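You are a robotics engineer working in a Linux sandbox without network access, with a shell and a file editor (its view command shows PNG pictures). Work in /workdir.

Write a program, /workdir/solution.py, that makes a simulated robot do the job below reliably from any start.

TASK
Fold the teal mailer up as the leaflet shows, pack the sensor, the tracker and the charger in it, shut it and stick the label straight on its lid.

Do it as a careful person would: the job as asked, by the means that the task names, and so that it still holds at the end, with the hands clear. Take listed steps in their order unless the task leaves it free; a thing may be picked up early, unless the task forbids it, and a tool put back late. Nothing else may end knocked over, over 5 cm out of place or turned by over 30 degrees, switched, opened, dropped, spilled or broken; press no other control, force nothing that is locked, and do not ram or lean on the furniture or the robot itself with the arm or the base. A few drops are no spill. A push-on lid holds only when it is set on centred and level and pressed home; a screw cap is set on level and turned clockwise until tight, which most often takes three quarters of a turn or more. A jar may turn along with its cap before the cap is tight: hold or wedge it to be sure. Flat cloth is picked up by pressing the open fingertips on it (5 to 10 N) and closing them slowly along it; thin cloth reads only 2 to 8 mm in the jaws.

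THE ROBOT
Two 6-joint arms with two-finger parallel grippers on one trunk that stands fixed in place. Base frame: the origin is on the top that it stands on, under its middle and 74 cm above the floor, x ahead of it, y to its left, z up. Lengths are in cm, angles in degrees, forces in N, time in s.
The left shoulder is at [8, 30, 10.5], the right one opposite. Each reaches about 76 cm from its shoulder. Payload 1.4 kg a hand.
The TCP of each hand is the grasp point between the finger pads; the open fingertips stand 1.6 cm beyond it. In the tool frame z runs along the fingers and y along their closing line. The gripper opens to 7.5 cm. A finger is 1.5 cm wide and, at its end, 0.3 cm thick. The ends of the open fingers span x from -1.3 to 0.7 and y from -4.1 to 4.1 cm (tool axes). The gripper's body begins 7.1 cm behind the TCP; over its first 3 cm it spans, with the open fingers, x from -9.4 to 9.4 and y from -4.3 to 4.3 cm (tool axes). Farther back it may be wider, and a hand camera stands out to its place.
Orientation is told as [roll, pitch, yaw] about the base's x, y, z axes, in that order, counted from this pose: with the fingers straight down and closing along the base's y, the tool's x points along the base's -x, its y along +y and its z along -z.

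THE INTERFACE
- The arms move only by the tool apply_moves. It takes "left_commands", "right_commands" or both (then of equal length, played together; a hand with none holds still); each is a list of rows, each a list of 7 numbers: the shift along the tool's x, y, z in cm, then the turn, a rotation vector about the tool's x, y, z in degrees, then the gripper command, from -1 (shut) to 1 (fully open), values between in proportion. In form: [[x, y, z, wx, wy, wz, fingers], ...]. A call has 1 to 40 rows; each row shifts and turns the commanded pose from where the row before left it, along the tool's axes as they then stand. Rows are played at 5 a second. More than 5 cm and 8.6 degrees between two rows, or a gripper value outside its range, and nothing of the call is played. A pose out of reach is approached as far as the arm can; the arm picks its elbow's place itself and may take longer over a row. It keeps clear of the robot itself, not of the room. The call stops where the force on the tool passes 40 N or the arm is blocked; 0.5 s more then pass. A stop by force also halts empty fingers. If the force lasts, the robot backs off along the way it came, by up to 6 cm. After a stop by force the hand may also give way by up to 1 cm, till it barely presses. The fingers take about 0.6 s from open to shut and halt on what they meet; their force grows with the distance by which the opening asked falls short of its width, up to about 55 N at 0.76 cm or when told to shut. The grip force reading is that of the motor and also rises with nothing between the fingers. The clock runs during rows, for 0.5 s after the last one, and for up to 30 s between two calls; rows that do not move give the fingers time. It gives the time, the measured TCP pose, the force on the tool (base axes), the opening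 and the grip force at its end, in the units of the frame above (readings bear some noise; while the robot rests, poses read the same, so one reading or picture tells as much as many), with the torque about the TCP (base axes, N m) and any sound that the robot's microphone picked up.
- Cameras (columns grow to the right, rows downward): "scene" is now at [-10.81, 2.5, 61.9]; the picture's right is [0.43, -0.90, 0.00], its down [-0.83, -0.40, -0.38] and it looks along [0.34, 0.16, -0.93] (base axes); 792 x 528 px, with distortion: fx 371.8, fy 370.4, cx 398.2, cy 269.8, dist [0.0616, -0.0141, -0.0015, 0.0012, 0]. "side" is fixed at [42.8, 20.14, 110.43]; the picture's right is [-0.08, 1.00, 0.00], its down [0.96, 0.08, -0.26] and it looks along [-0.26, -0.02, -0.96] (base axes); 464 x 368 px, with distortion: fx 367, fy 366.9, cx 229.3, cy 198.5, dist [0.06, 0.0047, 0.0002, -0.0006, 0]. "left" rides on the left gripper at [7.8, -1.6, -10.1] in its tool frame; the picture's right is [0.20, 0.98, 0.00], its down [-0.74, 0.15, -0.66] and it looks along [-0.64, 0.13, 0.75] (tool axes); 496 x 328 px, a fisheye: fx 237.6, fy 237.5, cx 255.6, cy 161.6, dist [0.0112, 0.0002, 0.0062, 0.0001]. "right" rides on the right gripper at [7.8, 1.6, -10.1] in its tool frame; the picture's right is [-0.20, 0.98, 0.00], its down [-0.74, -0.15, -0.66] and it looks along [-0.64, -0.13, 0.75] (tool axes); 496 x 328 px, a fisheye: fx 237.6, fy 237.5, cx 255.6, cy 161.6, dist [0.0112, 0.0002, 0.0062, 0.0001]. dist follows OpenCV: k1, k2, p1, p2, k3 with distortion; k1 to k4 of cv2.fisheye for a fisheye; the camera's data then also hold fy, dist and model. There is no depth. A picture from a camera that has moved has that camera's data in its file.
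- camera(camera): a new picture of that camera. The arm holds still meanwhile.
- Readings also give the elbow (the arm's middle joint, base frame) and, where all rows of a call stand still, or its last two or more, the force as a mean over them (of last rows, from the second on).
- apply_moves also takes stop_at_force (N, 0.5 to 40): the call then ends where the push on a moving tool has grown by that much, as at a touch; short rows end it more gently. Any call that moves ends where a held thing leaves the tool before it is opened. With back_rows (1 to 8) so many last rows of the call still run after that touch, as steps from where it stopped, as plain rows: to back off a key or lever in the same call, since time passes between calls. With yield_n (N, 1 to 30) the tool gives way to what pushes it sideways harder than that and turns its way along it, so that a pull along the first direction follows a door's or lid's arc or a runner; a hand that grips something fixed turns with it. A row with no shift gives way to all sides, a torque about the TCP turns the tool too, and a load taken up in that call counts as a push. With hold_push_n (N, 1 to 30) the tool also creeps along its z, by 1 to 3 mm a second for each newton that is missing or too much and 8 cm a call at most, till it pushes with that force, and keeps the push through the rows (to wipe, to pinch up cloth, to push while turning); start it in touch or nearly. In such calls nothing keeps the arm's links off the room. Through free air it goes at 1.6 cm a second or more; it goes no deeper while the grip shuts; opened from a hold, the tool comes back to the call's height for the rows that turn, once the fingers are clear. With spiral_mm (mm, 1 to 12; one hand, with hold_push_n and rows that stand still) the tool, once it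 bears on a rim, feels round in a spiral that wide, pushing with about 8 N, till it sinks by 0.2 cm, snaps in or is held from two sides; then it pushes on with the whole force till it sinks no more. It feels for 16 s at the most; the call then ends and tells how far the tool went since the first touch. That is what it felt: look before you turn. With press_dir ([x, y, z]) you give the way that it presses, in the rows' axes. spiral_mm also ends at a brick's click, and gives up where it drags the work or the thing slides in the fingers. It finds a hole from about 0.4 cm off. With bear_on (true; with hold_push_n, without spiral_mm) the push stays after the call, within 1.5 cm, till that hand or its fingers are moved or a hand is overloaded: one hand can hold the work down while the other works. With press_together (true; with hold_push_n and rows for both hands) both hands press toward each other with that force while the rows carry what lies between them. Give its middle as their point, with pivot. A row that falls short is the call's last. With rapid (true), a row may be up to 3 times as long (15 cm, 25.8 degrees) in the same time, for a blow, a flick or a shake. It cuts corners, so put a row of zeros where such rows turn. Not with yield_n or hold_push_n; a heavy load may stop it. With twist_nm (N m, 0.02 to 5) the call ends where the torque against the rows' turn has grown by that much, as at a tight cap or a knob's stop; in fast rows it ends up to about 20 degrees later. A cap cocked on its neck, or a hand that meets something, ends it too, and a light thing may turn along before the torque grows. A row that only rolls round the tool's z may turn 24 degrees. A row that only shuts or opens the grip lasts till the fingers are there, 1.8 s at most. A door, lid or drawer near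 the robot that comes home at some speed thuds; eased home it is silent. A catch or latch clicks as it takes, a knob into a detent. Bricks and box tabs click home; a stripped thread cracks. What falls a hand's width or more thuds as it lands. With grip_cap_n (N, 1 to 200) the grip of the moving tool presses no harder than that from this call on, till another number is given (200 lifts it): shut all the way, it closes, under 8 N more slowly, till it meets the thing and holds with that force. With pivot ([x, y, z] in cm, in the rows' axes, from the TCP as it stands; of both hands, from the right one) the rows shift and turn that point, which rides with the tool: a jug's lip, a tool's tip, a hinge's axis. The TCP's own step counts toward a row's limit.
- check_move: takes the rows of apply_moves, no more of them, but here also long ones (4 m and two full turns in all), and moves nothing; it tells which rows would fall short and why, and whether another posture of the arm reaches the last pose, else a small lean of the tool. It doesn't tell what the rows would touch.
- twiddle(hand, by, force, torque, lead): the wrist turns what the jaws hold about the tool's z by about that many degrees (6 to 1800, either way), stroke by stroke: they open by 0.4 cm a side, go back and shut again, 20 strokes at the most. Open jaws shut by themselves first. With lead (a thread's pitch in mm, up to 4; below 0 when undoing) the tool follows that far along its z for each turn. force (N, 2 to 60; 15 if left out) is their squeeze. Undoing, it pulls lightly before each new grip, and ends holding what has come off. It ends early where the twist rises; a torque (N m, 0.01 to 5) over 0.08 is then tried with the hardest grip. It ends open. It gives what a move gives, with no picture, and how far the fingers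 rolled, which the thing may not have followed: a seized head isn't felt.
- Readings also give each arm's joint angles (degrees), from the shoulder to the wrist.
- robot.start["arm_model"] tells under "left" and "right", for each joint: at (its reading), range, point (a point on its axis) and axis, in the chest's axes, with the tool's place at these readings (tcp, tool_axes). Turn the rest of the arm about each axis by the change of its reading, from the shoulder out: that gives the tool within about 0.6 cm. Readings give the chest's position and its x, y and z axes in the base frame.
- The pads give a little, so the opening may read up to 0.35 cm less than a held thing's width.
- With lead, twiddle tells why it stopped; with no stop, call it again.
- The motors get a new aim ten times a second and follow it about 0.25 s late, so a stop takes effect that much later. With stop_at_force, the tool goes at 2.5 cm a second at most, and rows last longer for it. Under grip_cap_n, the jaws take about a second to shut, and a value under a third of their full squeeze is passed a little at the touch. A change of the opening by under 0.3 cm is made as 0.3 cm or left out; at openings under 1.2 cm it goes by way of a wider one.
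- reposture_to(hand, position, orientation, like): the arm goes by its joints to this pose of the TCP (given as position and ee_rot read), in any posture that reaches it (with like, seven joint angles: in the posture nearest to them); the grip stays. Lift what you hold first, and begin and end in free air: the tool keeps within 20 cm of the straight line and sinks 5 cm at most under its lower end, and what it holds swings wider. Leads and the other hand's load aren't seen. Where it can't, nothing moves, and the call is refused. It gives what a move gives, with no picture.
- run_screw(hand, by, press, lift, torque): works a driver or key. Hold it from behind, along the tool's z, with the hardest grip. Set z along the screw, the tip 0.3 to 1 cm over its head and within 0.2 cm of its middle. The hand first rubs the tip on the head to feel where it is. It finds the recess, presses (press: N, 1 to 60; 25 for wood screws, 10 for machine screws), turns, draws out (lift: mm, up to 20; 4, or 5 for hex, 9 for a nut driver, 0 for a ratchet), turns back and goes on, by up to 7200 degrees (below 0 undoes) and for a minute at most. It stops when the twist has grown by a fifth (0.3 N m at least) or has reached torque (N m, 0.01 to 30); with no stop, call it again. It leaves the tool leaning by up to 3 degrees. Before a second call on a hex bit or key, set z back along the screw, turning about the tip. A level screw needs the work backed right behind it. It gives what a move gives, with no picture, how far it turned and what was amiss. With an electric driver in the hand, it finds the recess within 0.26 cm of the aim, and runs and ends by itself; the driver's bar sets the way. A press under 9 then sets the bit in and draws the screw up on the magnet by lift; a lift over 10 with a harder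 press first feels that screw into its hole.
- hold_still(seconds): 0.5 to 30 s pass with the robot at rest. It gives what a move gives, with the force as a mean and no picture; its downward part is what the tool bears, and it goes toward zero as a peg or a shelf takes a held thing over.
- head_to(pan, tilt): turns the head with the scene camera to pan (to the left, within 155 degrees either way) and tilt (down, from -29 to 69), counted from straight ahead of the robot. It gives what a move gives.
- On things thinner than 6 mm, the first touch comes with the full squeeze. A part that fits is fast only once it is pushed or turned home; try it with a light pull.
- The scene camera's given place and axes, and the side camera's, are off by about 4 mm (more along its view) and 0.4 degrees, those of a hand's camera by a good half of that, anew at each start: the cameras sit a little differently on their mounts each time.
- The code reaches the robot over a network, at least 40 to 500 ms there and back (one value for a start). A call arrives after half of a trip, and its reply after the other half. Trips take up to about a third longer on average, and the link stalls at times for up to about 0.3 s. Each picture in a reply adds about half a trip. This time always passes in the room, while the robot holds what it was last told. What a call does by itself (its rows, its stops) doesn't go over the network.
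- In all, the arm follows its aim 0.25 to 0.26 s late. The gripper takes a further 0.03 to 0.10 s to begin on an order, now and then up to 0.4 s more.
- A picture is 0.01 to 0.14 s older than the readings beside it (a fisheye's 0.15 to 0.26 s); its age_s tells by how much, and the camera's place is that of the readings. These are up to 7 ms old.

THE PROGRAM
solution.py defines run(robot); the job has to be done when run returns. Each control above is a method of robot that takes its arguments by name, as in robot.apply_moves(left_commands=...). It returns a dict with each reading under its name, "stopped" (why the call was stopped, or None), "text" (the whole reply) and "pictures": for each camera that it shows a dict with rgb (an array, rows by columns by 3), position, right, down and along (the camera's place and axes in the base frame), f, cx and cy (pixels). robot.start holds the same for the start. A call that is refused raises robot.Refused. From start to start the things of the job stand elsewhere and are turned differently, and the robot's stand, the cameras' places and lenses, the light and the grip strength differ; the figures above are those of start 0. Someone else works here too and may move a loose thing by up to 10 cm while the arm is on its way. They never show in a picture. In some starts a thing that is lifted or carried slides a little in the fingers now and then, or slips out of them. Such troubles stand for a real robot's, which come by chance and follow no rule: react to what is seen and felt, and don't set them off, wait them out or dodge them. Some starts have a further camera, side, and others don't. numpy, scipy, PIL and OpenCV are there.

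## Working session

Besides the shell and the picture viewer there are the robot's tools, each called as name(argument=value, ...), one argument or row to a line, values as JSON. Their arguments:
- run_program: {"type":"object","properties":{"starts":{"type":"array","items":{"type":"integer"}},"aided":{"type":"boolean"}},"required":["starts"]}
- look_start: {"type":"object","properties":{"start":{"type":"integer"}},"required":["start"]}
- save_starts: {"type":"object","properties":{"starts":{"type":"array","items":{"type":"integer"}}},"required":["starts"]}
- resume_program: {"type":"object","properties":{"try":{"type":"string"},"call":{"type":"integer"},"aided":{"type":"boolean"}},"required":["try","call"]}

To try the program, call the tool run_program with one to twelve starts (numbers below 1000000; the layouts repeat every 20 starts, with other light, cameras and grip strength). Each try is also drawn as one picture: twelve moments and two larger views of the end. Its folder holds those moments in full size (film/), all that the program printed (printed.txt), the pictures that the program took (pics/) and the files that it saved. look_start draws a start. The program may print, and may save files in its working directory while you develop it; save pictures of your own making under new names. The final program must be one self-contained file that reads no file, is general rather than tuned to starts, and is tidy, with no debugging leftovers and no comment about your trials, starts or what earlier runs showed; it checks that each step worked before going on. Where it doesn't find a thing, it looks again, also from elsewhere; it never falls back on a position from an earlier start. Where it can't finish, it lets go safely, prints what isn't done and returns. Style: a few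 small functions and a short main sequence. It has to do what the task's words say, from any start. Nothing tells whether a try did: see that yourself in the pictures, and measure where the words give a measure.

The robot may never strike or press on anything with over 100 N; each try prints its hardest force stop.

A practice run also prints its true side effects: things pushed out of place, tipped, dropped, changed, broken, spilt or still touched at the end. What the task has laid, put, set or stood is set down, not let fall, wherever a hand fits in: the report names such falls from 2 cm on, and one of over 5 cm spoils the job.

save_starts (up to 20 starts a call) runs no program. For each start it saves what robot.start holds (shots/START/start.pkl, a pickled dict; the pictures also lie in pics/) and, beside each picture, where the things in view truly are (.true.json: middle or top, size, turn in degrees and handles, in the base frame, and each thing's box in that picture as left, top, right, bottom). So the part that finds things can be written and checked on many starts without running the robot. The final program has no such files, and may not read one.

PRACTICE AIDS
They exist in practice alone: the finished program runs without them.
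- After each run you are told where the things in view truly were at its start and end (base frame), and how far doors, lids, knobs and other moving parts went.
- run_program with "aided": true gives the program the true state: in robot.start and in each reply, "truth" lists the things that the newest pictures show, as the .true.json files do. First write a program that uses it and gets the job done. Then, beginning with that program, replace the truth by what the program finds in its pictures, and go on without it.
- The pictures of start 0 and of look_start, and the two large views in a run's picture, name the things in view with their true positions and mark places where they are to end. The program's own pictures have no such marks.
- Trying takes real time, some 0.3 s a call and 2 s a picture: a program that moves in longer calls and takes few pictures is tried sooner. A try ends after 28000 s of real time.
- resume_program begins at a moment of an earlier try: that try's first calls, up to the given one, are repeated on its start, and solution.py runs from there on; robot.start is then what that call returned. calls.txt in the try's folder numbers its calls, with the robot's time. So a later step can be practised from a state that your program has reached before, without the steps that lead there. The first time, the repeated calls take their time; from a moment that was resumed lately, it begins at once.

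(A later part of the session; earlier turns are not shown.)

```bash
cd /workdir/dev; cat build.sh; cat see.py fold.py find.py
```

```text
#!/bin/bash
# build.sh [final | extra python line]
cd /workdir/dev
python3 - "$@" <<'PY'
import re, sys
mods = 'core see fold find job steps lid pack label main'.split()
parts = [re.sub(r'^from (%s) import \*\n' % '|'.join(mods), '', open(m + '.py').read(), flags=re.M) for m in mods]
arg = sys.argv[1] if len(sys.argv) > 1 else ''
if arg == 'final':
    parts = [''.join(l for l in p.splitlines(True) if not l.rstrip().endswith('# DEV')) for p in parts]
    text = '\n\n\n'.join(p.strip('\n') for p in parts) + '\n'
else:
    text = '\n\n\n'.join(p.strip('\n') for p in parts) + '\n' + open('harness.py').read() + arg + '\n'
open('../solution.py', 'w').write(text)
PY
cd ..; python3 -B -c "import solution"; wc -l solution.py
from core import *

HALF_OUTLINE = [(11.93, 0), (11.93, 9.48), (11.75, 9.6), (11.7, 12.2), (10.25, 14.6), (5.65, 14.6), (5.65, 16.12),
                (5.35, 16.3), (5.05, 23.0), (-5.05, 23.0), (-5.35, 16.3), (-5.65, 16.12), (-5.65, 14.6),
                (-10.25, 14.6), (-11.7, 12.2), (-11.75, 9.6), (-11.95, 8.9), (-12.3, 9.6), (-13.0, 11.0),
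                (-14.6, 12.6), (-16.9, 14.1), (-20.4, 14.1), (-22.2, 8.8), (-23.0, 8.65), (-23.0, 8.3),
                (-26.6, 8.3), (-27.6, 8.0), (-28.35, 7.3), (-28.65, 6.3), (-28.65, 0)]


class View:
    """A picture with its lens and its place; axes holds right, down and along as columns."""

    def __init__(self, picture):
        self.rgb = picture["rgb"]
        self.place = np.array(picture["position"], float)
        self.axes = np.array([picture["right"], picture["down"], picture["along"]], float).T
        self.K = np.array([[picture["f"], 0, picture["cx"]], [0, picture["fy"], picture["cy"]], [0, 0, 1]])
        self.dist, self.fisheye = np.array(picture["dist"], float), picture["model"] == "fisheye"

    def project(self, points):
        x, y, z = np.moveaxis((np.asarray(points, float) - self.place) @ self.axes, -1, 0)
        k = self.dist
        if self.fisheye:
            r = np.hypot(x, y) + 1e-9
            t = np.minimum(np.arctan2(r, z), 1.7)
            scale = t * (1 + k[0] * t ** 2 + k[1] * t ** 4 + k[2] * t ** 6 + k[3] * t ** 8) / r
            u, v = x * scale, y * scale
        else:
            x, y = x / np.maximum(z, 1e-3), y / np.maximum(z, 1e-3)
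            r = np.minimum(x * x + y * y, 2.5)
            scale = 1 + k[0] * r + k[1] * r ** 2 + k[4] * r ** 3
            u = x * scale + 2 * k[2] * x * y + k[3] * (r + 2 * x * x)
            v = y * scale + k[2] * (r + 2 * y * y) + 2 * k[3] * x * y
        return np.stack([self.K[0, 0] * u + self.K[0, 2], self.K[1, 1] * v + self.K[1, 2]], -1)

    def rays(self, pixels):
        """Directions in the camera's own axes."""
        undo = cv2.fisheye.undistortPoints if self.fisheye else cv2.undistortPoints
        flat = undo(np.asarray(pixels, float).reshape(-1, 1, 2), self.K, self.dist).reshape(-1, 2)
        rays = np.c_[flat, np.ones(len(flat))]
        return rays / np.linalg.norm(rays, axis=1, keepdims=True)

    def plan(self, xs, ys, z):
        """The picture as seen from above on the level z, with x down the rows."""
        grid = np.stack([*np.meshgrid(xs, ys, indexing="ij"), np.full((len(xs), len(ys)), z)], -1)
        at = self.project(grid).astype(np.float32)
        return cv2.remap(self.rgb, at[..., 0], at[..., 1], cv2.INTER_CUBIC)


def tealness(rgb):
    r, g, b = np.moveaxis(cv2.GaussianBlur(rgb.astype(np.float32), (0, 0), 0.7), -1, 0)
    return np.minimum(g, b + 0.15 * g) - r


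def card_border(view):
    """Pixels where the teal card ends against something that is not the dark robot."""
    teal, level = tealness(view.rgb), view.rgb.max(2).astype(np.float32)
    sure = cv2.morphologyEx(((teal > 0.25 * level) & (teal > 14)).astype(np.uint8), cv2.MORPH_OPEN, np.ones((3, 3)))
    count, labels, stats, _ = cv2.connectedComponentsWithStats(sure)
    big = np.isin(labels, 1 + np.nonzero(stats[1:, 4] > 0.2 * stats[1:, 4].max(initial=1))[0]).astype(np.uint8)
    contours = cv2.findContours(big, cv2.RETR_EXTERNAL, cv2.CHAIN_APPROX_NONE)[0]
    pixels = np.vstack([np.zeros((0, 2))] + [c[::3, 0] for c in contours])
    slope = np.gradient(cv2.GaussianBlur(big.astype(np.float32), (0, 0), 2))
    out = -np.stack([map_coordinates(s, pixels.T[::-1], order=1) for s in slope[::-1]], -1)
    out /= np.linalg.norm(out, axis=1, keepdims=True) + 1e-9
    offsets = np.arange(-4, 6.01, 0.5)
    line = (pixels[:, None] + offsets[:, None] * out[:, None]).T[::-1]
    profile, light = (map_coordinates(image, line, order=1, cval=np.nan).T for image in (teal, level))
    inner, outer = profile[:, :2].mean(1), profile[:, -3:].mean(1)
    share = np.clip((profile - outer[:, None]) / (inner - outer + 1e-9)[:, None], 0, 1)
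    good = (outer < 0.3 * inner) & (light[:, -3:].mean(1) > 0.55 * light[:, :2].mean(1))
    return (pixels + out * (offsets[0] - 0.25 + 0.5 * share.sum(1))[:, None])[good]


def outline_field():
    """Signed distance to the flat blank's outline, 20 cells a centimetre, from u = -40 and v = 0."""
    inside = np.zeros((1300, 700), np.uint8)
    corners = (np.array(HALF_OUTLINE)[:, ::-1] + [0, 40]) * 20
    cv2.fillPoly(inside, [np.round(corners * 16).astype(np.int32)], 1, shift=4)
    out, within = (cv2.distanceTransform(mask, cv2.DIST_L2, 0) for mask in (1 - inside, inside))
    return cv2.GaussianBlur((out - within + inside - 0.5).astype(float) / 20, (0, 0), 1)


OUTLINE = outline_field()


def off_outline(place, axes, rays, pose):
    """By what angle each ray misses the outline of the flat blank that lies at pose (x, y, yaw)."""
    rays = rays @ axes.T
    reach = (0.25 - place[2]) / np.minimum(rays[:, 2], -0.05)
    u, v, _ = ((place + rays * reach[:, None] - [pose[0], pose[1], 0]) @ turn(Z, pose[2])).T
    miss = map_coordinates(OUTLINE, [(u + 40) * 20, np.abs(v) * 20], order=1, mode="nearest")
    return miss / reach * np.sqrt(np.maximum(-rays[:, 2], 0.05))


def find_flat(view):
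    """Pose of the flat blank by search over the table."""
    rays = view.rays(card_border(view))
    down = rays @ view.axes.T
    spots = view.place + down * (-view.place[2] / down[:, 2:])
    rays = rays[spots[:, 0] > -12]
    if len(rays) < 60:
        return None
    middle = np.median(spots[spots[:, 0] > -12], 0)
    fits = [least_squares(lambda pose: off_outline(view.place, view.axes, rays, pose) * 60,
                          [*(middle + turn(Z, yaw) @ [4, 0, 0])[:2], yaw], loss="cauchy", f_scale=0.7, x_scale=[1, 1, 3])
            for yaw in range(-75, 76, 15)]
    best = min(fits, key=lambda fit: fit.cost)
    return best.x if np.mean(np.abs(best.fun) < 0.5) > 0.5 else None


def robust_fit(misses, first, spread, widths, trust=0.2):
    """Gauss-Newton steps that heed only misses of about each width, and keep near the first guess."""
    x = np.array(first, float)
    for width in widths:
        miss = misses(x)
        slopes = np.stack([(misses(x + step) - miss) * 500 for step in np.diag(spread) / 500], 1)
        weights = trust / min(width, 2 * widths[-1]) ** 2 / (1 + (miss / width) ** 2) ** 2
        normal = slopes.T @ (slopes * weights[:, None]) + np.eye(len(x))
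        x -= spread * np.linalg.solve(normal, slopes.T @ (weights * miss) + (x - first) / spread)
    return x


def shifted(place, axes, error):
    return place + axes @ error[:3], axes @ spin(np.radians(error[3:]))


def adjust(arm, errors):
    """Take on an arm's errors: joint zeros, camera mount and what is left of its base's shift."""
    arm.zero, arm.mount = np.radians(errors[:6]), errors[6:12]
    (p0, R0, _), (p, R, _) = arm.forward(arm.home), arm.forward(arm.home + arm.zero)
    arm.base = errors[12:] + (p0 - R0 @ TIP) - (p - R @ TIP)


def hand_camera(arm, view, q):
    """Where a hand's camera truly was when the joints read q."""
    (p0, R0, _), (p, R, _) = arm.forward(q), arm.forward(q + arm.zero + arm.sag(q))
    return shifted(p + arm.base + R @ R0.T @ (view.place - p0), R @ R0.T @ view.axes, arm.mount)


def calibrate(arms, scene, shots, pose):
    """Fit the errors of both arms and of the scene camera to pictures of the flat blank."""
    rays = [view.rays(card_border(view)) for view in [scene] + [view for _, view, _ in shots]]
    spread = np.r_[[9.0] * 3, [0.35] * 6, ([0.3] * 3 + [3.0] * 3 + [0.2] * 6 + [0.2] * 3) * 2]

    def misses(x):
        for arm, errors in zip(arms, x[9:].reshape(2, -1)):
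            adjust(arm, errors)
        cameras = [shifted(scene.place, scene.axes, x[3:9])] + [hand_camera(*shot) for shot in shots]
        return np.concatenate([off_outline(*camera, r, x[:3]) for camera, r in zip(cameras, rays)])

    x = robust_fit(misses, np.r_[pose, np.zeros(36)], spread, np.geomspace(0.07, 0.003, 24))
    return x, misses(x)


def find_edge(view):
    """How far ahead the grey table ends above the brown floor."""
    xs = np.arange(28, 41, 0.05)
    plan = view.plan(xs, np.arange(-30, 22, 0.4), 0)
    r, _, b = np.moveaxis(cv2.GaussianBlur(plan.astype(np.float32), (1, 0), 0, sigmaY=3), -1, 0)
    fall = -np.gradient(b, axis=0) * (tealness(plan).max(0) < 14) * (r[-30:].mean(0) > 1.3 * b[-30:].mean(0))
    return float(np.median(xs[fall.argmax(0)][fall.max(0) > 0.6 * fall.max()]))
from core import *


def wrapped(degrees, period=360):
    return (degrees + period / 2) % period - period / 2


class Frame:
    """A thing's axes on the table: u to its front, v to the side that is worked on (the left if side is 1), z up."""

    def __init__(self, x, y, yaw, side=1):
        self.x, self.y, self.yaw, self.side = x, y, yaw, side
        self.axes = turn(Z, yaw) * [1, side, 1]

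    def on(self, side):
        return Frame(self.x, self.y, self.yaw, side)

    def at(self, p):
        return self.axes @ p + [self.x, self.y, 0]

    def local(self, p):
        return self.axes.T @ (p - self.at((0, 0, 0)))

    def differs(self, other, distance, degrees):
        return np.hypot(self.x - other.x, self.y - other.y) > distance or abs(wrapped(self.yaw - other.yaw)) > degrees

    def aim(self, p, R, gap=0.0, force=(0, 0, 0), finger=None):
        """An aim told in this frame; with finger, p is the tip of the finger that lies that way."""
        if finger is not None:
            p = p - np.sign(R[:, 1] @ finger) * R[:, 1] * gap / 2
        return Aim(self.at(p), self.axes @ R * [1, self.side, 1], gap, self.axes @ force)


def way(heading, dip):
    """A direction by its heading and its angle below the level."""
    heading, dip = np.radians([heading, dip])
    return np.array([np.cos(heading) * np.cos(dip), np.sin(heading) * np.cos(dip), -np.sin(dip)])


HALF_PANELS = {
    "outer": ("floor", [(5.65, 9.82), (5.65, 16.12), (-5.65, 16.12), (-5.65, 9.82)]),
    "top": ("outer", [(5.5, 16.12), (5.35, 16.8), (-5.35, 16.8), (-5.5, 16.12)]),
    "inner": ("top", [(5.35, 16.8), (5.05, 23.0), (-5.05, 23.0), (-5.35, 16.8)]),
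    "front ear": ("front", [(11.75, 9.48), (11.7, 12.2), (10.25, 14.6), (5.9, 14.6), (5.9, 9.48)]),
    "back ear": ("back", [(-5.9, 9.48), (-5.9, 14.6), (-10.25, 14.6), (-11.7, 12.2), (-11.75, 9.48)]),
    "wing": ("lid", [(-11.95, 8.65), (-12.3, 9.6), (-13, 11), (-14.6, 12.6), (-16.9, 14.1), (-20.4, 14.1), (-22.25, 8.65)])}
PANELS = {
    "floor": (None, [(5.65, 9.82), (-5.65, 9.82), (-5.65, -9.82), (5.65, -9.82)]),
    "front": ("floor", [(5.65, -9.48), (11.93, -9.48), (11.93, -1.3), (11.0, 0), (11.93, 1.3), (11.93, 9.48), (5.65, 9.48)]),
    "back": ("floor", [(-5.65, 9.48), (-11.95, 9.48), (-11.95, -9.48), (-5.65, -9.48)]),
    "lid": ("back", [(-11.95, 8.65), (-23, 8.65), (-23, -8.65), (-11.95, -8.65)]),
    "tuck": ("lid", [(-23, 8.3), (-26.6, 8.3), (-27.6, 8), (-28.35, 7.3), (-28.65, 6.3),
                     (-28.65, -6.3), (-28.35, -7.3), (-27.6, -8), (-26.6, -8.3), (-23, -8.3)]),
    **{(name, side): ((parent, side) if parent in HALF_PANELS else parent, [(u, v * side) for u, v in outline[::side]])
       for side in (1, -1) for name, (parent, outline) in HALF_PANELS.items()}}


def panels(box, folds):
    """Corners and normal of each panel, with every crease folded up by its angle in folds."""
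    placed, shapes = {None: (box.on(1).axes, box.at((0, 0, 0)))}, {}
    for name, (parent, outline) in PANELS.items():
        (R, t), corners = placed[parent], np.c_[outline, np.full(len(outline), 0.15)]
        fold = turn(corners[0] - corners[-1], folds.get(name, 0))
        R, t = placed[name] = R @ fold, t + R @ (corners[0] - fold @ corners[0])
        shapes[name] = corners @ R.T + t, R[:, 2]
    return shapes


def surface(box, folds):
    """Points along the edges of all panels and across them."""
    edges = [(a, b, corners.mean(0)) for corners, _ in panels(box, folds).values() for a, b in zip(corners, np.roll(corners, 1, 0))]
    return np.vstack([middle + share * (np.linspace(a, b, int(share * np.linalg.norm(a - b) / 1.5) + 2) - middle)
                      for a, b, middle in edges for share in (1, 0.7, 0.4, 0.1)])
from see import *
from fold import *


class Plan:
    """A picture laid on a level and seen from above: rows run along x, columns along y."""

    def __init__(self, view, middle, reach, level=0.0, cell=0.2):
        offsets = np.arange(-reach, reach, cell)
        self.eye, self.level, self.cell, self.corner = view.place, level, cell, np.array(middle[:2]) - reach
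        self.rgb = view.plan(middle[0] + offsets, middle[1] + offsets, level).astype(np.float32)
        self.heed = cv2.erode(np.float32(self.rgb.max(2) > 0), np.ones((5, 5)))
        grey = view.rgb[np.ptp(view.rgb, axis=2) < 0.12 * view.rgb.max(2)]
        self.table = np.median(grey[grey.max(1) > 0.75 * np.percentile(grey.max(1), 80)], 0)

    def cells(self, points):
        flat = self.eye + (points - self.eye) * (self.level - self.eye[2]) / (points[:, 2:] - self.eye[2])
        return (flat[:, :2] - self.corner)[:, ::-1] / self.cell

    def hide(self, centres, radii):
        """Leave out what these balls cover."""
        for at, centre, radius in zip(self.cells(centres), centres, radii):
            drop, far = self.eye[2] - centre[2], np.linalg.norm(centre - self.eye)
            if drop > 5 and far > 18:
                size = radius * (self.eye[2] - self.level) / drop * np.sqrt(far / drop)
                cv2.circle(self.heed, np.round(at).astype(int), int(size / self.cell), 0, -1)

    def hide_dark(self):
        """Leave out the dark grey of the hands."""
        soft = cv2.GaussianBlur(self.rgb, (0, 0), 1)
        dark = (soft.max(2) < 0.6 * self.table.max()) & (np.ptp(soft, axis=2) < 0.25 * soft.max(2))
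        self.heed *= 1 - cv2.dilate(cv2.erode(np.float32(dark), np.ones((3, 3))), np.ones((7, 7)))

    def paint(self, faces):
        canvas = np.zeros(np.multiply(self.heed.shape, 3), np.uint8)
        points = np.round((self.cells(np.vstack([corners for corners, _ in faces])) * 3 + 1) * 16).astype(np.int32)
        for outline, (_, shade) in zip(np.split(points, np.cumsum([len(corners) for corners, _ in faces])), faces):
            cv2.fillPoly(canvas, [outline], 255 * shade, shift=4)
        return cv2.resize(canvas, self.heed.shape, interpolation=cv2.INTER_AREA) / np.float32(255)

    def misfit(self, seen, faces, blur):
        """Where the faces differ from what is seen, blurred over so many centimetres."""
        coarse = max(1, int(blur / self.cell))
        miss = cv2.resize((self.paint(faces) - seen) * self.heed, None, fx=1 / coarse, fy=1 / coarse, interpolation=cv2.INTER_AREA)
        return cv2.GaussianBlur(miss, (0, 0), blur / self.cell / coarse).ravel() * coarse * self.cell

    def cost(self, seen, faces, blur=0.2):
        return np.sum(self.misfit(seen, faces, blur) ** 2)

    def fit(self, seen, faces, first, steps, blurs):
        """Vary a model's values until its faces cover what is seen; those that do not show stay as they were."""
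        x = first = np.array(first, float)
        for turn_by, blur in enumerate(blurs):
            def misses(x):
                return np.r_[self.misfit(seen, faces(x), blur), 0.06 * (x - first) / steps]

            miss, nudges = misses(x), np.diag(steps) * (-1) ** turn_by
            slopes = np.stack([misses(x + nudge) - miss for nudge in nudges], 1)
            move = np.linalg.solve(slopes.T @ slopes + 0.005 * np.eye(len(x)), slopes.T @ miss) @ nudges
            x = min((x - share * move for share in (1, 0.4, 0)), key=lambda x: np.sum(misses(x) ** 2))
        return x


def mailer_faces(box, folds, eye):
    """Teal faces and bare cut edges of the mailer, the farthest panel first."""
    faces = []
    shapes = sorted(panels(box, folds).items(), key=lambda item: item[1][0][:, 2].mean() - 0.3 * np.linalg.norm(item[1][0].mean(0) - eye))
    for name, (corners, normal) in shapes:
        near, far = (corners + k * np.sign(normal @ (eye - corners[0])) * normal for k in (0.13, -0.13))
        faces.append((far, 1))
        faces += [(np.array([near[k], near[k + 1], far[k + 1], far[k]]), 0) for k in CUT[name]]
        faces.append((near, 1))
    return faces


def cut_edges(name):
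    outline, hinges = PANELS[name][1], [np.add(child[0], child[-1]) / 2 for parent, child in PANELS.values() if parent == name]
    return [k for k in range(len(outline) - 1) if all(np.linalg.norm(np.add(outline[k], outline[k + 1]) / 2 - hinge) > 0.1 for hinge in hinges)]


CUT = {name: cut_edges(name) for name in PANELS}


def teal_share(rgb):
    teal = tealness(rgb) / (cv2.GaussianBlur(rgb.max(2), (0, 0), 0.7) + 10)
    return np.clip((teal / np.median(teal[teal > 0.25]) - 0.15) / 0.7, 0, 1)


def find_mailer(plan, box, folds, loose):
    """Pose of the mailer and angles of its loose creases, starting from what they should be, or None."""
    seen, steps = teal_share(plan.rgb), np.r_[0.2, 0.2, 1, np.full(len(loose), 3)]
    first = np.r_[box.x, box.y, box.yaw, [folds[name] for name in loose]]

    def faces(x):
        return mailer_faces(Frame(*x[:3]), {**folds, **dict(zip(loose, x[3:]))}, plan.eye)

    def wrong(x):
        return plan.cost(np.maximum(seen, cv2.erode(plan.paint(faces(x)), np.ones((9, 9)))), faces(x), 0.4)

    def centred(yaw):
        x = np.r_[first[:2], yaw, first[3:]]
        there, here = (np.argwhere(mask * plan.heed > 0.5).mean(0) for mask in (seen, plan.paint(faces(x))))
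        return np.r_[x[:2] + (there - here) * plan.cell, x[2:]]

    def refolded(x):
        for k, name in [*enumerate(loose, 3)] * 2:
            angles = [x[k], *range(-80 if name == "lid" or "ear" in name[0] else 0, 125, 8)]
            x = min((np.r_[x[:k], angle, x[k + 1:]] for angle in angles), key=lambda x: plan.cost(seen, faces(x), 0.4) + 0.02 * abs(x[k] - first[k]))
        return x

    if np.sum(seen * plan.heed) * plan.cell ** 2 < 60:
        return None
    fits = []
    for guess in (lambda: first, lambda: refolded(first),
                  lambda: min(map(centred, box.yaw + np.arange(-110, 111, 10)), key=lambda x: plan.cost(seen, faces(x), 1.0)),
                  lambda: refolded(min(fits, key=wrong))):
        fits.append(plan.fit(seen, faces, guess(), steps, (1.5, 1, 1, 0.6, 0.6, 0.4, 0.4, 0.3, 0.3, 0.2, 0.2, 0.2)))
        if wrong(fits[-1]) < 2.5:
            break
    x = min(fits, key=wrong)
    plan.dbg = [round(float(wrong(x)), 1) for x in fits], seen, plan.paint(faces(x))  # DEV
    return (Frame(*x[:3]), dict(zip(loose, x[3:]))) if wrong(x) < 40 else None


SIZES = {"sensor": (7.0, 4.5, 1.8), "tracker": (6.2, 4.0, 1.7), "charger": (6.6, 4.4, 1.8), "label": (8.5, 6.0, 0.0)}
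CORNERS = np.array([(1, 1, 0), (-1, 1, 0), (-1, -1, 0), (1, -1, 0)]) / 2


def likeness(name, plan):
    """How orange, black or white each cell is, in units of the table's brightness, with print filled in."""
    rgb = plan.rgb / plan.table
    tone = {"tracker": rgb[..., 0] - rgb[..., 2], "charger": -rgb.max(2) - np.ptp(rgb, axis=2)}.get(name, rgb.min(2))
    size = int(1.0 / plan.cell) | 1
    return cv2.morphologyEx(np.float32(tone), cv2.MORPH_CLOSE, cv2.getStructuringElement(cv2.MORPH_ELLIPSE, (size, size)))


def best_oblong(plan, tone, size):
    """Place and heading of the oblong that stands out best on all four sides, and the tones in and around it."""
    offsets = np.arange(-int(7.5 / plan.cell), int(7.5 / plan.cell) + 1) * plan.cell
    grid, best = np.stack(np.meshgrid(offsets, offsets, indexing="ij"), -1), (-np.inf,)
    inland = cv2.erode(np.ones_like(tone), np.ones((int(11 / plan.cell),) * 2), borderValue=0) * plan.heed
    for yaw in range(0, 180, 10):
        local = grid @ turn(Z, yaw)[:2, :2]
        beyond = np.abs(local) - np.array(size[:2]) / 2
        inside, around = [], []
        for axis, sign in ((0, 1), (0, -1), (1, 1), (1, -1)):
            side = (beyond[..., 1 - axis] < -0.3) & (sign * local[..., axis] > 0)
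            for means, middle in ((inside, -0.55), (around, 1.3)):
                strip = np.float32(side & (np.abs(beyond[..., axis] - middle) < 0.4))
                means.append(cv2.filter2D(tone, -1, strip / strip.sum()))
        inside, around = np.sort(inside, 0), np.sort(around, 0)
        score = (inside[:2].mean(0) - around[2:].mean(0)) * inland
        at = np.unravel_index(score.argmax(), score.shape)
        best = max(best, (score[at], *(plan.corner + np.multiply(at, plan.cell)), yaw, inside[2][at], around[2][at]))
    return best


def find_thing(name, plan):
    """Pose of a thing whose top lies on the plan's level, or None if nothing there is like it."""
    tone, size = likeness(name, plan), SIZES[name]
    contrast, x, y, yaw, inside, around = best_oblong(plan, tone, size)

    def faces(pose):
        top = CORNERS * size @ turn(Z, -pose[2]) + (pose[0], pose[1], plan.level)
        foot = top - 0.85 * size[2] * Z * (name != "sensor")
        return [(np.array([top[k - 1], top[k], foot[k], foot[k - 1]]), 1) for k in range(4)] + [(top, 1)]

    near = cv2.dilate(plan.paint(faces((x, y, yaw))), np.ones((int(2.4 / plan.cell),) * 2))
    seen = np.clip((tone - around) / max(inside - around, 0.01) * 2 - 0.5, 0, 1) * near
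    outlines = cv2.findContours(np.uint8(seen > 0.7), cv2.RETR_EXTERNAL, cv2.CHAIN_APPROX_SIMPLE)[0]
    seen = cv2.drawContours(np.float32(seen), outlines, -1, 1, -1)
    pose = plan.fit(seen, faces, (x, y, yaw), (0.15, 0.15, 3), (0.8, 0.5, 0.3, 0.3, 0.2, 0.2))
    plan.dbg = (contrast, inside, around, plan.cost(seen, faces(pose)), seen, plan.paint(faces(pose)))  # DEV
    return Frame(*pose) if contrast > 0.2 and plan.cost(seen, faces(pose)) < 3.5 else None


def find_held_label(plan, tip, axes):
    """How far the label reaches behind the fingertips, its shift to their left and its turn from these axes, or None."""
    seen = np.clip(likeness("label", plan) * 3 - 1.3, 0, 1)

    def faces(x):
        return [(tip + (CORNERS * SIZES["label"] + (x[0] - 4.25, x[1], 0)) @ (axes @ turn(Z, x[2]) @ turn(Y, -x[3])).T, 1)]

    x = plan.fit(seen, faces, (1.4, 0, 0, 6), (0.2, 0.2, 2, 0.5), (1.5, 1, 0.6, 0.4, 0.3, 0.2, 0.2))
    near = cv2.dilate(plan.paint(faces(x)), np.ones((9, 9)))
    plan.dbg = x, plan.cost(seen * near, faces(x)), seen, plan.paint(faces(x))  # DEV
    return x[:3] if plan.cost(seen * near, faces(x)) < 5 < np.sum(seen * near * plan.heed) * plan.cell ** 2 else None
```

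```bash
cd /workdir/dev; cat job.py steps.py
```

```text
from find import *

SURVEY = [(((25, 19, 11), (-85, 25, 0)), ((25, 2, 11), (90, 25, 0))),
          (((35, 17, 7), (-100, 30, -10)), ((34, 0, 8), (105, 35, 20))),
          (((36, 14, 10), (-120, 20, 15)), ((37, -2, 12), (125, 25, 0))),
          (((22, 22, 10), (-75, 5, 0)), ((15, 3, 12), (90, 20, -10)))]


class Job(Rig):
    """The robot with its eyes, and what it knows of the table and the mailer."""

    def __init__(self, robot):
        super().__init__(robot)
        self.scene_error, self.edge, self.box, self.feeder = np.zeros(6), None, None, np.zeros((0, 3))
        self.folds, self.captive = {}, set()

    def obstacles(self):
        return np.vstack([super().obstacles(), self.feeder, *([surface(self.box, self.folds)] if self.box else [])])

    def picture(self, name):
        return View(self.robot.camera(camera=name)["pictures"][name])

    def view(self, arm=None):
        """A new picture from the head or from a hand, with the camera's true place."""
        view = self.picture(arm.name if arm else "scene")
        view.place, view.axes = hand_camera(arm, view, arm.q) if arm else shifted(view.place, view.axes, self.scene_error)
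        return view

    def plan(self, middle, reach, level=0.0, arm=None):
        plan = Plan(self.view(arm), middle, reach, level, 0.15 if arm else 0.2)
        for balls in (self.left.body(), self.right.body(), (np.linspace(*MAST, 20)[:8], np.full(8, 3.5))):
            plan.hide(*balls)
        return plan

    def glimpse(self, loose):
        plan = self.plan((self.box.x, self.box.y), 36)
        plan.hide_dark()
        found = find_mailer(plan, self.box, self.folds, loose)
        self.compare(found, plan, loose)  # DEV
        return found

    def look(self):
        """Find where the mailer lies and how its loose creases stand."""
        for pan in (0, 15, -15):
            if pan:
                self.aside()
                self.note(self.robot.head_to(pan=pan, tilt=66))
            found = self.glimpse([name for name in self.folds if name not in self.captive])
            if pan:
                self.note(self.robot.head_to(pan=0, tilt=69))
            if found:
                self.box, self.folds = found[0], {**self.folds, **found[1]}
                return
        raise Stuck("the mailer is not to be seen")

    def hover(self, aims):
        """Swing the hands to these aims over the mailer, and make sure that it still lies there."""
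        self.travel(aims)
        found = self.glimpse([])
        if found and self.box.differs(found[0], 1.8, 10):
            raise Stuck("the mailer has been moved")

    def find(self, name):
        """Search the table for a thing: from the head, then from over the table with a hand."""
        for spot in (None, (24, -16, 19), (14, -14, 19), (30, -32, 19)):
            if spot:
                self.travel({self.right: Aim(spot, hand(60, 30), OPEN)})
            thing = find_thing(name, self.plan((17, -8), 38, SIZES[name][2], spot and self.right))
            self.compare_thing(name, thing, spot and self.right)  # DEV
            if thing:
                return thing
        raise Stuck(f"the {name} is not to be seen")

    def insist(self, act, done, failure, tries=3):
        """Act, clear the hands and look, until the outcome is as it should be."""
        for _ in range(tries):
            try:
                act()
            except Stuck as why:
                print(f"Starting this step again: {why}.")
                self.let_go()
                failed = True
            else:
                failed = False
            self.aside()
            self.look()
            if not failed and done():
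                return
        raise Stuck(failure)


def first_reached(arm, choices, room=0.7):
    for path in choices:
        if arm.reaches(path, room):
            return path
    raise Stuck(f"the {arm.name} hand cannot reach its place")


def survey(job):
    """Learn the errors of arms and cameras from the flat blank, and find the table's edge."""
    job.note(job.robot.head_to(pan=0, tilt=69))
    for _ in range(3):
        scene, shots = job.picture("scene"), []
        pose = find_flat(scene)
        if pose is None:
            job.aside()
            continue
        for pair in SURVEY:
            job.move({arm: Aim(p, hand(*angles), OPEN) for arm, (p, angles) in zip(job.arms, pair)}, rest=2)
            shots += [(arm, job.picture(arm.name), arm.q) for arm in job.arms]
        job.aside()
        fit, misses = calibrate(job.arms, scene, shots, pose)
        for arm in job.arms:
            arm.resync()
        job.scene_error, job.box = fit[3:9], Frame(*fit[:3])
        job.look()
        print(fit[:9], fit[9:15], fit[24:30], np.mean(np.abs(misses) < 0.008))  # DEV
        if not job.box.differs(Frame(*fit[:3]), 0.6, 2) and np.mean(np.abs(misses) < 0.008) > 0.5:
            job.edge = find_edge(job.view())
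            return
    raise Stuck("the flat mailer could not be made out")
from job import *

PLOUGH = [(-32, 6, -1, 33, 20), (-28, 6, -1.5, 33, 20), (-27, 6, 0, 32, 20), (-25.5, 5.5, 4, 20, 25), (-23, 5, 9, 10, 30), (-21, 5, 11, 8, 30),
          (-18, 4, 12.5, 8, 30), (-16, 4, 12, 8, 30), (-14.5, 4, 9.5, 8, 30), (-12.5, 4, 5.5, 12, 25), (-10.5, 3, 3, 18, 20)]
ROLL = [(4.3, 20.5, 1, 38), (3.5, 19, 4.5, 42), (2, 16.5, 7.5, 52), (1, 13, 9.3, 65), (-0.3, 10, 9.3, 80), (-0.7, 7.5, 8.5, 90, 2),
        (-0.7, 5.8, 7.8, 90, 5), (-0.7, 5, 6.5, 90, 7.5), (-0.7, 5, 4.8, 90, 7.5),
        (-1, 5.6, 3.3, 90, 6), (-1, 7, 2.2, 90, 3.6)]
RAKE = [(-11.2, 17.5, 9, OPEN), (-11.2, 11.8, 3, OPEN), (-10.2, 11.8, 3, OPEN), (-8.2, 13, 3, OPEN), (-6, 12.9, 3.5, 4)]
CREEP = 11


def close_on_card(job, arm, path):
    job.move({arm: path}, 8, rest=3)
    print('    pinch', arm.gap)  # DEV
    if not 0.08 < arm.gap < 1:
        raise Stuck("the card is not between the fingers")


def pinch(job, arm, grip, gap, come):
    """Come in to this grip on a sheet of card and close on it."""
    job.hover({arm: grip.but(by=come, gap=gap)})
    job.move({arm: grip.but(gap=gap)}, 10, rest=1)
    job.settle([arm], 0.3, 2)
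    close_on_card(job, arm, [grip])


def drag(job, arm, press, shift):
    """Press on what lies under this aim and slide it along."""
    push = 2.5 * unit(shift) - 6 * Z
    job.move({arm: [press.but(by=1.5 * Z), press, press.but(force=-6 * Z), press.but(force=push), press.but(by=shift, force=push)]}, 6, rest=1)
    show(job, arm)  # DEV
    job.lift(arm)


def slide_to_edge(job):
    """Slide the flat blank until its front wall juts out over the table's edge."""
    def wanted():
        box = job.box
        return np.array([job.edge - 7 + 0.06 * abs(box.yaw) - box.x, 14 + 0.15 * max(box.yaw, 0) - box.y, 0])

    def slide():
        arm, shift = job.right, wanted() * min(1.65, 16 / np.linalg.norm(wanted()))
        ahead = Aim(job.box.at((-5, 0, 0.3)) + 4 * unit(shift), hand(70, 15), 4.5)
        above, press, _ = first_reached(arm, ([aim.but(by=6 * Z), aim, aim.but(by=shift)] for y in (0, 3, 6, 9) for aim in [ahead.but(by=-y * Y)]), 2)
        job.hover({arm: above})
        drag(job, arm, press, shift)
        job.box = Frame(*(job.box.at((0, 0, 0)) + 0.6 * shift)[:2], job.box.yaw)

    def there():
        return abs(wanted()[0]) < 1 and abs(wanted()[1]) < 4

    if not there():
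        job.insist(slide, there, "the blank would not slide to the table's edge", tries=5)


def carry(job, stations):
    """Pinch the front wall and carry the mailer through as many of these stations as one grip allows."""
    def on_wall(box, v, R, lift):
        return box.aim((5.65, v, 3.0 + lift), R)

    def progress(arm, v, R):
        aims = [on_wall(job.box, v, R, 5)] + [on_wall(station, v, R, lift) for station in stations]
        return next((k for k, aim in enumerate(aims) if not arm.reaches([aim])), len(aims)) - 1

    lift = 3.0 if len(stations) > 3 else 1.0
    arms = [job.left if stations[-1].yaw > 0 else job.right] if job.captive else [job.right, job.left]
    grips = [(arm, v, hand(heading, tilt)) for v in (0, 3, -3) for tilt in (10, 0, 20, -10, -20, 30) for heading in (90, -90) for arm in arms]
    count, (arm, v, R) = max(((progress(*grip), grip) for grip in grips), key=lambda choice: choice[0])
    if count < 1:
        raise Stuck("no hand can carry the mailer on")
    print('grip', arm.name, v, R[:, 2], count, len(stations))  # DEV
    pinch(job, arm, on_wall(job.box, v, R, 0), 5.5, 6 * Z)
    job.move({arm: [on_wall(station, v, R, lift) for station in [job.box] + stations[:count]]}, 10)
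    job.box = stations[count - 1]
    job.move({arm: on_wall(job.box, v, R, 0.6)}, 5, rest=1)
    job.settle([arm], 0.25, 2)
    job.move({arm: on_wall(job.box, v, R, 0)}, 3, rest=1)
    show(job, arm)  # DEV
    job.lift(arm, by=6, gap=4)


def place_box(job, setback, y, yaw, slack=1.0):
    """Bring the mailer to this pose, its middle setback from the table's edge; a flat lid is swung wide of the arm's foot."""
    goal = Frame(job.edge - setback, y, yaw)

    def move_on():
        by = wrapped(yaw - job.box.yaw)
        wide = 0 if "lid" in job.folds else 4 * min(1, abs(by) / 100)
        carry(job, [Frame(job.box.x + t * (goal.x - job.box.x) + wide * np.sin(np.pi * t), job.box.y + t * (y - job.box.y), job.box.yaw + t * by)
                    for t in np.linspace(0, 1, int(abs(by) / 18) + 2)[1:]])

    def there():
        return abs(job.box.x - goal.x) < slack and not job.box.differs(goal, 2 * slack, 5 * slack)

    if not there():
        job.insist(move_on, there, "the mailer could not be put in place", tries=5)


def overbend(job, arm, box, hinge, aims, angle):
    """Push a wall through these aims, ever harder, until it leans in by the angle, and hold it there while the card gives."""
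    drift = np.zeros(3)
    trace = []  # DEV
    for aim in aims:
        drift = job.guide(arm, [aim], drift=drift)
        p, R = arm.pose()
        u, _, z = box.local(p + R[:, 1] * np.sign(R[:, 1] @ box.axes[:, 0]) * aim.gap / 2) - (hinge, 0, 0.6)
        trace += [f"{np.degrees(np.arctan2(z, u * np.sign(hinge))):.0f}/{np.hypot(u, z):.1f}"]  # DEV
        if np.degrees(np.arctan2(z, u * np.sign(hinge))) > angle:
            break
    job.wait(CREEP)
    print('    arc', *trace); local(job, box, arm)  # DEV


def raise_front(job):
    """Hold the floor down, hook a finger under the front wall and push that far past upright, to where it springs back from."""
    slide_to_edge(job)
    side = 1 if job.box.yaw > 1 else -1
    box, (pusher, holder) = job.box.on(side), job.arms[::side]

    def arc(angle, push=0, radius=4.5, off=0.5, inward=0):
        out, up, firm = way(0, -angle), way(0, -angle - 90), np.clip((angle - 105) / 25, 0, 1)
        R = hand(-84 - 6 * firm, 45 - 13 * firm, -35 + 3 * firm)
        return box.aim((5.65, 3, 0.3) + radius * out - off * up, R, 4, push * up - inward * out, finger=X)

    hold, = first_reached(holder, ([box.aim((-6, -1, 0.3), hand(90 + by, 35), OPEN)] for by in (0, 15, 30)))
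    job.hover({holder: hold.but(by=7 * Z), pusher: arc(0, 0, 8.8, -7)})
    job.move({holder: hold.but(by=2 * Z), pusher: arc(0, 0, 8.8, -2)})
    job.move({holder: [hold, hold.but(force=-18 * Z)], pusher: arc(-11, 0, 8.3)}, 8)
    job.folds.update({"front": 90, ("front ear", 1): -25, ("front ear", -1): -25})
    job.move({pusher: arc(-16, 0, 5)}, 7, rest=2)
    local(job, box, pusher)  # DEV
    job.move({pusher: [arc(0, 1, 4.8, inward=1), arc(15, 3, 4.8, inward=1), arc(30, 3), arc(45, 3), arc(60, 3)]}, 7)
    local(job, box, pusher)  # DEV
    knots = [(70, 3), (85, 3), (100, 3.5), (112, 4), (124, 5), (133, 8), (140, 12)] + [(146, push) for push in (15, 17, 19, 21, 23)]
    overbend(job, pusher, box, 5.65, [arc(angle, push, off=0.35) for angle, push in knots], 148)
    job.move({pusher: [arc(135, 5), arc(120, 2), arc(105, 1), arc(90), arc(70)]}, 8)
    job.lift(pusher, holder, by=6)


def raise_back(job):
    """Hold the floor down, plough in under the lid and push the back wall far past upright."""
    place_box(job, 4.5, -2, -100)
    box, (pusher, holder) = job.box, job.arms

    def plough(u, v, z, dip, heading, force=(0, 0, 0)):
        return box.aim((u, v, z), pointing(way(heading, dip), -Y), force=force)

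    def arc(angle, push, dip, off=0.5):
        out, up = way(180, -angle), way(180, -angle - 90)
        return plough(*((-5.65, 1, 0.15) + 5.4 * out - off * up), dip, 5, push * up)

    hold, behind = box.aim((2.4, -1, 0.3), pointing(way(180, 79), -Y)), [plough(-26, 3, 5, 35, 15), plough(-16, 3, 5, 35, 5)]
    flat = job.folds.get("back", 0) < 55
    job.hover({holder: hold.but(by=10 * Z), pusher: plough(-33, 6, 5, 33, 20)})
    job.move({holder: [hold.but(by=2 * Z), hold, hold.but(force=-20 * Z)]}, 8)
    job.folds.update({"back": 88, "lid": -40, ("back ear", 1): -35, ("back ear", -1): -35})
    job.move({pusher: [plough(*knot) for knot in PLOUGH] if flat else behind}, 8)
    knots = [(35, 1, 20), (45, 2, 22), (60, 3, 25), (80, 4, 28), (100, 5, 31), (120, 6, 34), (135, 10, 35, 0.3), (146, 15, 35, 0.3)]
    knots += [(155, push, 35, 0.3) for push in (18, 20, 22, 23, 24, 24)]
    overbend(job, pusher, box, -5.65, [arc(*knot) for knot in knots[0 if flat else 3:]], 166)
    job.move({pusher: [arc(130, 4, 35), arc(105, 1, 35), arc(85, 0, 35)] + behind[::-1]}, 8)
    job.lift(holder)


def raise_walls(job):
    job.insist(lambda: raise_front(job), lambda: job.folds["front"] > 83, "the front wall does not stand", tries=5)
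    job.insist(lambda: raise_back(job), lambda: job.folds["back"] > 85, "the back wall does not stand", tries=4)


def crease(job, arm, grip, angles):
    """Turn a pinched flap from the first angle to the second, hold it while the card gives, and ease it back to the third."""
    job.move({arm: [grip(angle) for angle in np.linspace(angles[0], angles[1], 9)]}, 8)
    show(job, arm); truth(job)  # DEV
    job.wait(CREEP)
    job.move({arm: [grip(angle) for angle in np.linspace(angles[1], angles[2], 5)]}, 8, rest=1)


def fold_ear(job, box, arm, end):
    """Pinch the front (end 1) or back (end -1) ear and turn it in; a back ear is first raked out from under the lid."""
    def grip(angle, gap=0.0):
        heading = 90 + end * angle
        R = hand(heading - 180, 22) if end > 0 else hand(heading, 6)
        return box.aim((end * 5.65, 9.48, 4.2) + 3.4 * way(heading, 0), R, gap)

    name = ("front ear" if end > 0 else "back ear", box.side)
    start = max(job.folds[name], -30 if end > 0 else 25)
    path = [grip(start, 5.5).but(by=5 * Z), grip(start, 5.5)]
    if job.folds[name] < 25 and end < 0:
        path = [box.aim(p, hand(90, -30), gap, finger=-X) for *p, gap in RAKE]
    job.travel({arm: path[0]})
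    job.move({arm: path[1]}, rest=1)
    close_on_card(job, arm, path[2:] + [grip(start, 2.5), grip(start)])
    job.folds[name] = 90
    crease(job, arm, grip, (start, 157, 95))
    job.lift(arm, by=5, gap=3.5)


def fold_ears(job):
    place_box(job, 2.3, 0, 0)
    for side in (1, -1):
        def unfolded():
            return [end for end, name in ((-1, "back ear"), (1, "front ear")) if job.folds[name, side] < 78]

        def fold_both():
            place_box(job, 2.3, 0, 0, slack=1.7)
            box, (worker, holder) = job.box.on(side), job.arms[::side]
            hold = box.aim((-1, -16, 0.3), hand(90, 35), 5)
            job.hover({holder: hold.but(by=6 * Z)})
            job.move({holder: [hold, hold.but(force=-14 * Z)]}, 8)
            for end in unfolded():
                fold_ear(job, box, worker, end)
            job.lift(holder)

        job.insist(fold_both, lambda: not unfolded(), "an ear does not stay in")


def roll_side(job, side):
    """Lift a side flap from below, lay it over the ears and squeeze its tabs into the floor."""
    juts_out = job.box.on(side).at((4, 23, 0))[0] > job.edge + 0.2
    place_box(job, 2, 0, -2 * side, slack=1.6 if juts_out else 0.6)
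    box, (worker, holder) = job.box.on(side), job.arms[::side]

    def at(u, v, z, dip, gap=0.0):
        return box.aim((u, v, z), pointing(way(-90, dip), -X), gap, finger=-Y)

    hold, rolled = box.aim((-0.5, -4.5, 0.3), pointing(way(90, 68), -Y), 4), job.folds.get(("top", side), 0) > 60
    job.hover({holder: hold.but(by=10 * Z), worker: at(-0.7, 5, 10, 90, OPEN) if rolled else at(4.8, 27, 6, 50)})
    job.move({holder: [hold.but(by=2 * Z), hold, hold.but(force=-14 * Z)]}, 8)
    job.folds.update({("outer", side): 90, ("top", side): 88, ("inner", side): 92})
    if not rolled:
        job.move({worker: at(4.8, 26, 1, 42)})
        job.settle([worker])
        job.move({worker: [at(4.8, 25.5, -2.2, 38), at(4.8, 21, -2.2, 38)]}, 8)
    drift = job.guide(worker, [at(*knot) for knot in ROLL[7 if rolled else 0:]], 6)
    job.move({holder: hold.but(force=-6 * Z)})
    seated = False
    for height, gap in ((2.8, 0.88), (4.4, 0.8), (2.6, 0.78), (4.4, 0.94), (2.8, 0.85), (3.6, 0.72)):
        height, gap = (4.6, 0.9) if seated else (height, gap)
        grip = at(0, 8.6, height, 90, 1.8).but(by=drift * Z)
        job.move({worker: grip}, 4, rest=1)
        job.move({worker: [grip.but(gap=gap)] * 4 + [grip.but(by=-0.5 * Z, gap=gap), grip.but(by=-1.2 * Z, gap=gap, force=-19 * Z)]}, 2, rest=2)
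        local(job, box, worker); truth(job)  # DEV
        job.move({worker: grip.but(p=worker.pose()[0], gap=gap)})
        job.move({worker: worker.aim.but(gap=1.8)}, rest=1)
        if seated:
            break
        seated = job.clicks >= 2
    job.lift(worker, gap=3)
    job.lift(holder)


def roll_sides(job):
    for side in (1, -1):
        job.clicks = 0
        job.insist(lambda: roll_side(job, side), lambda: job.clicks >= 2 and job.folds["outer", side] > 80, "a side wall has not locked")
        square = {**{(name, side): 90 for name in HALF_PANELS if name != "wing"}, "front": 90, "back": 90}
        job.folds.update(square)
        job.captive.update(square)
```

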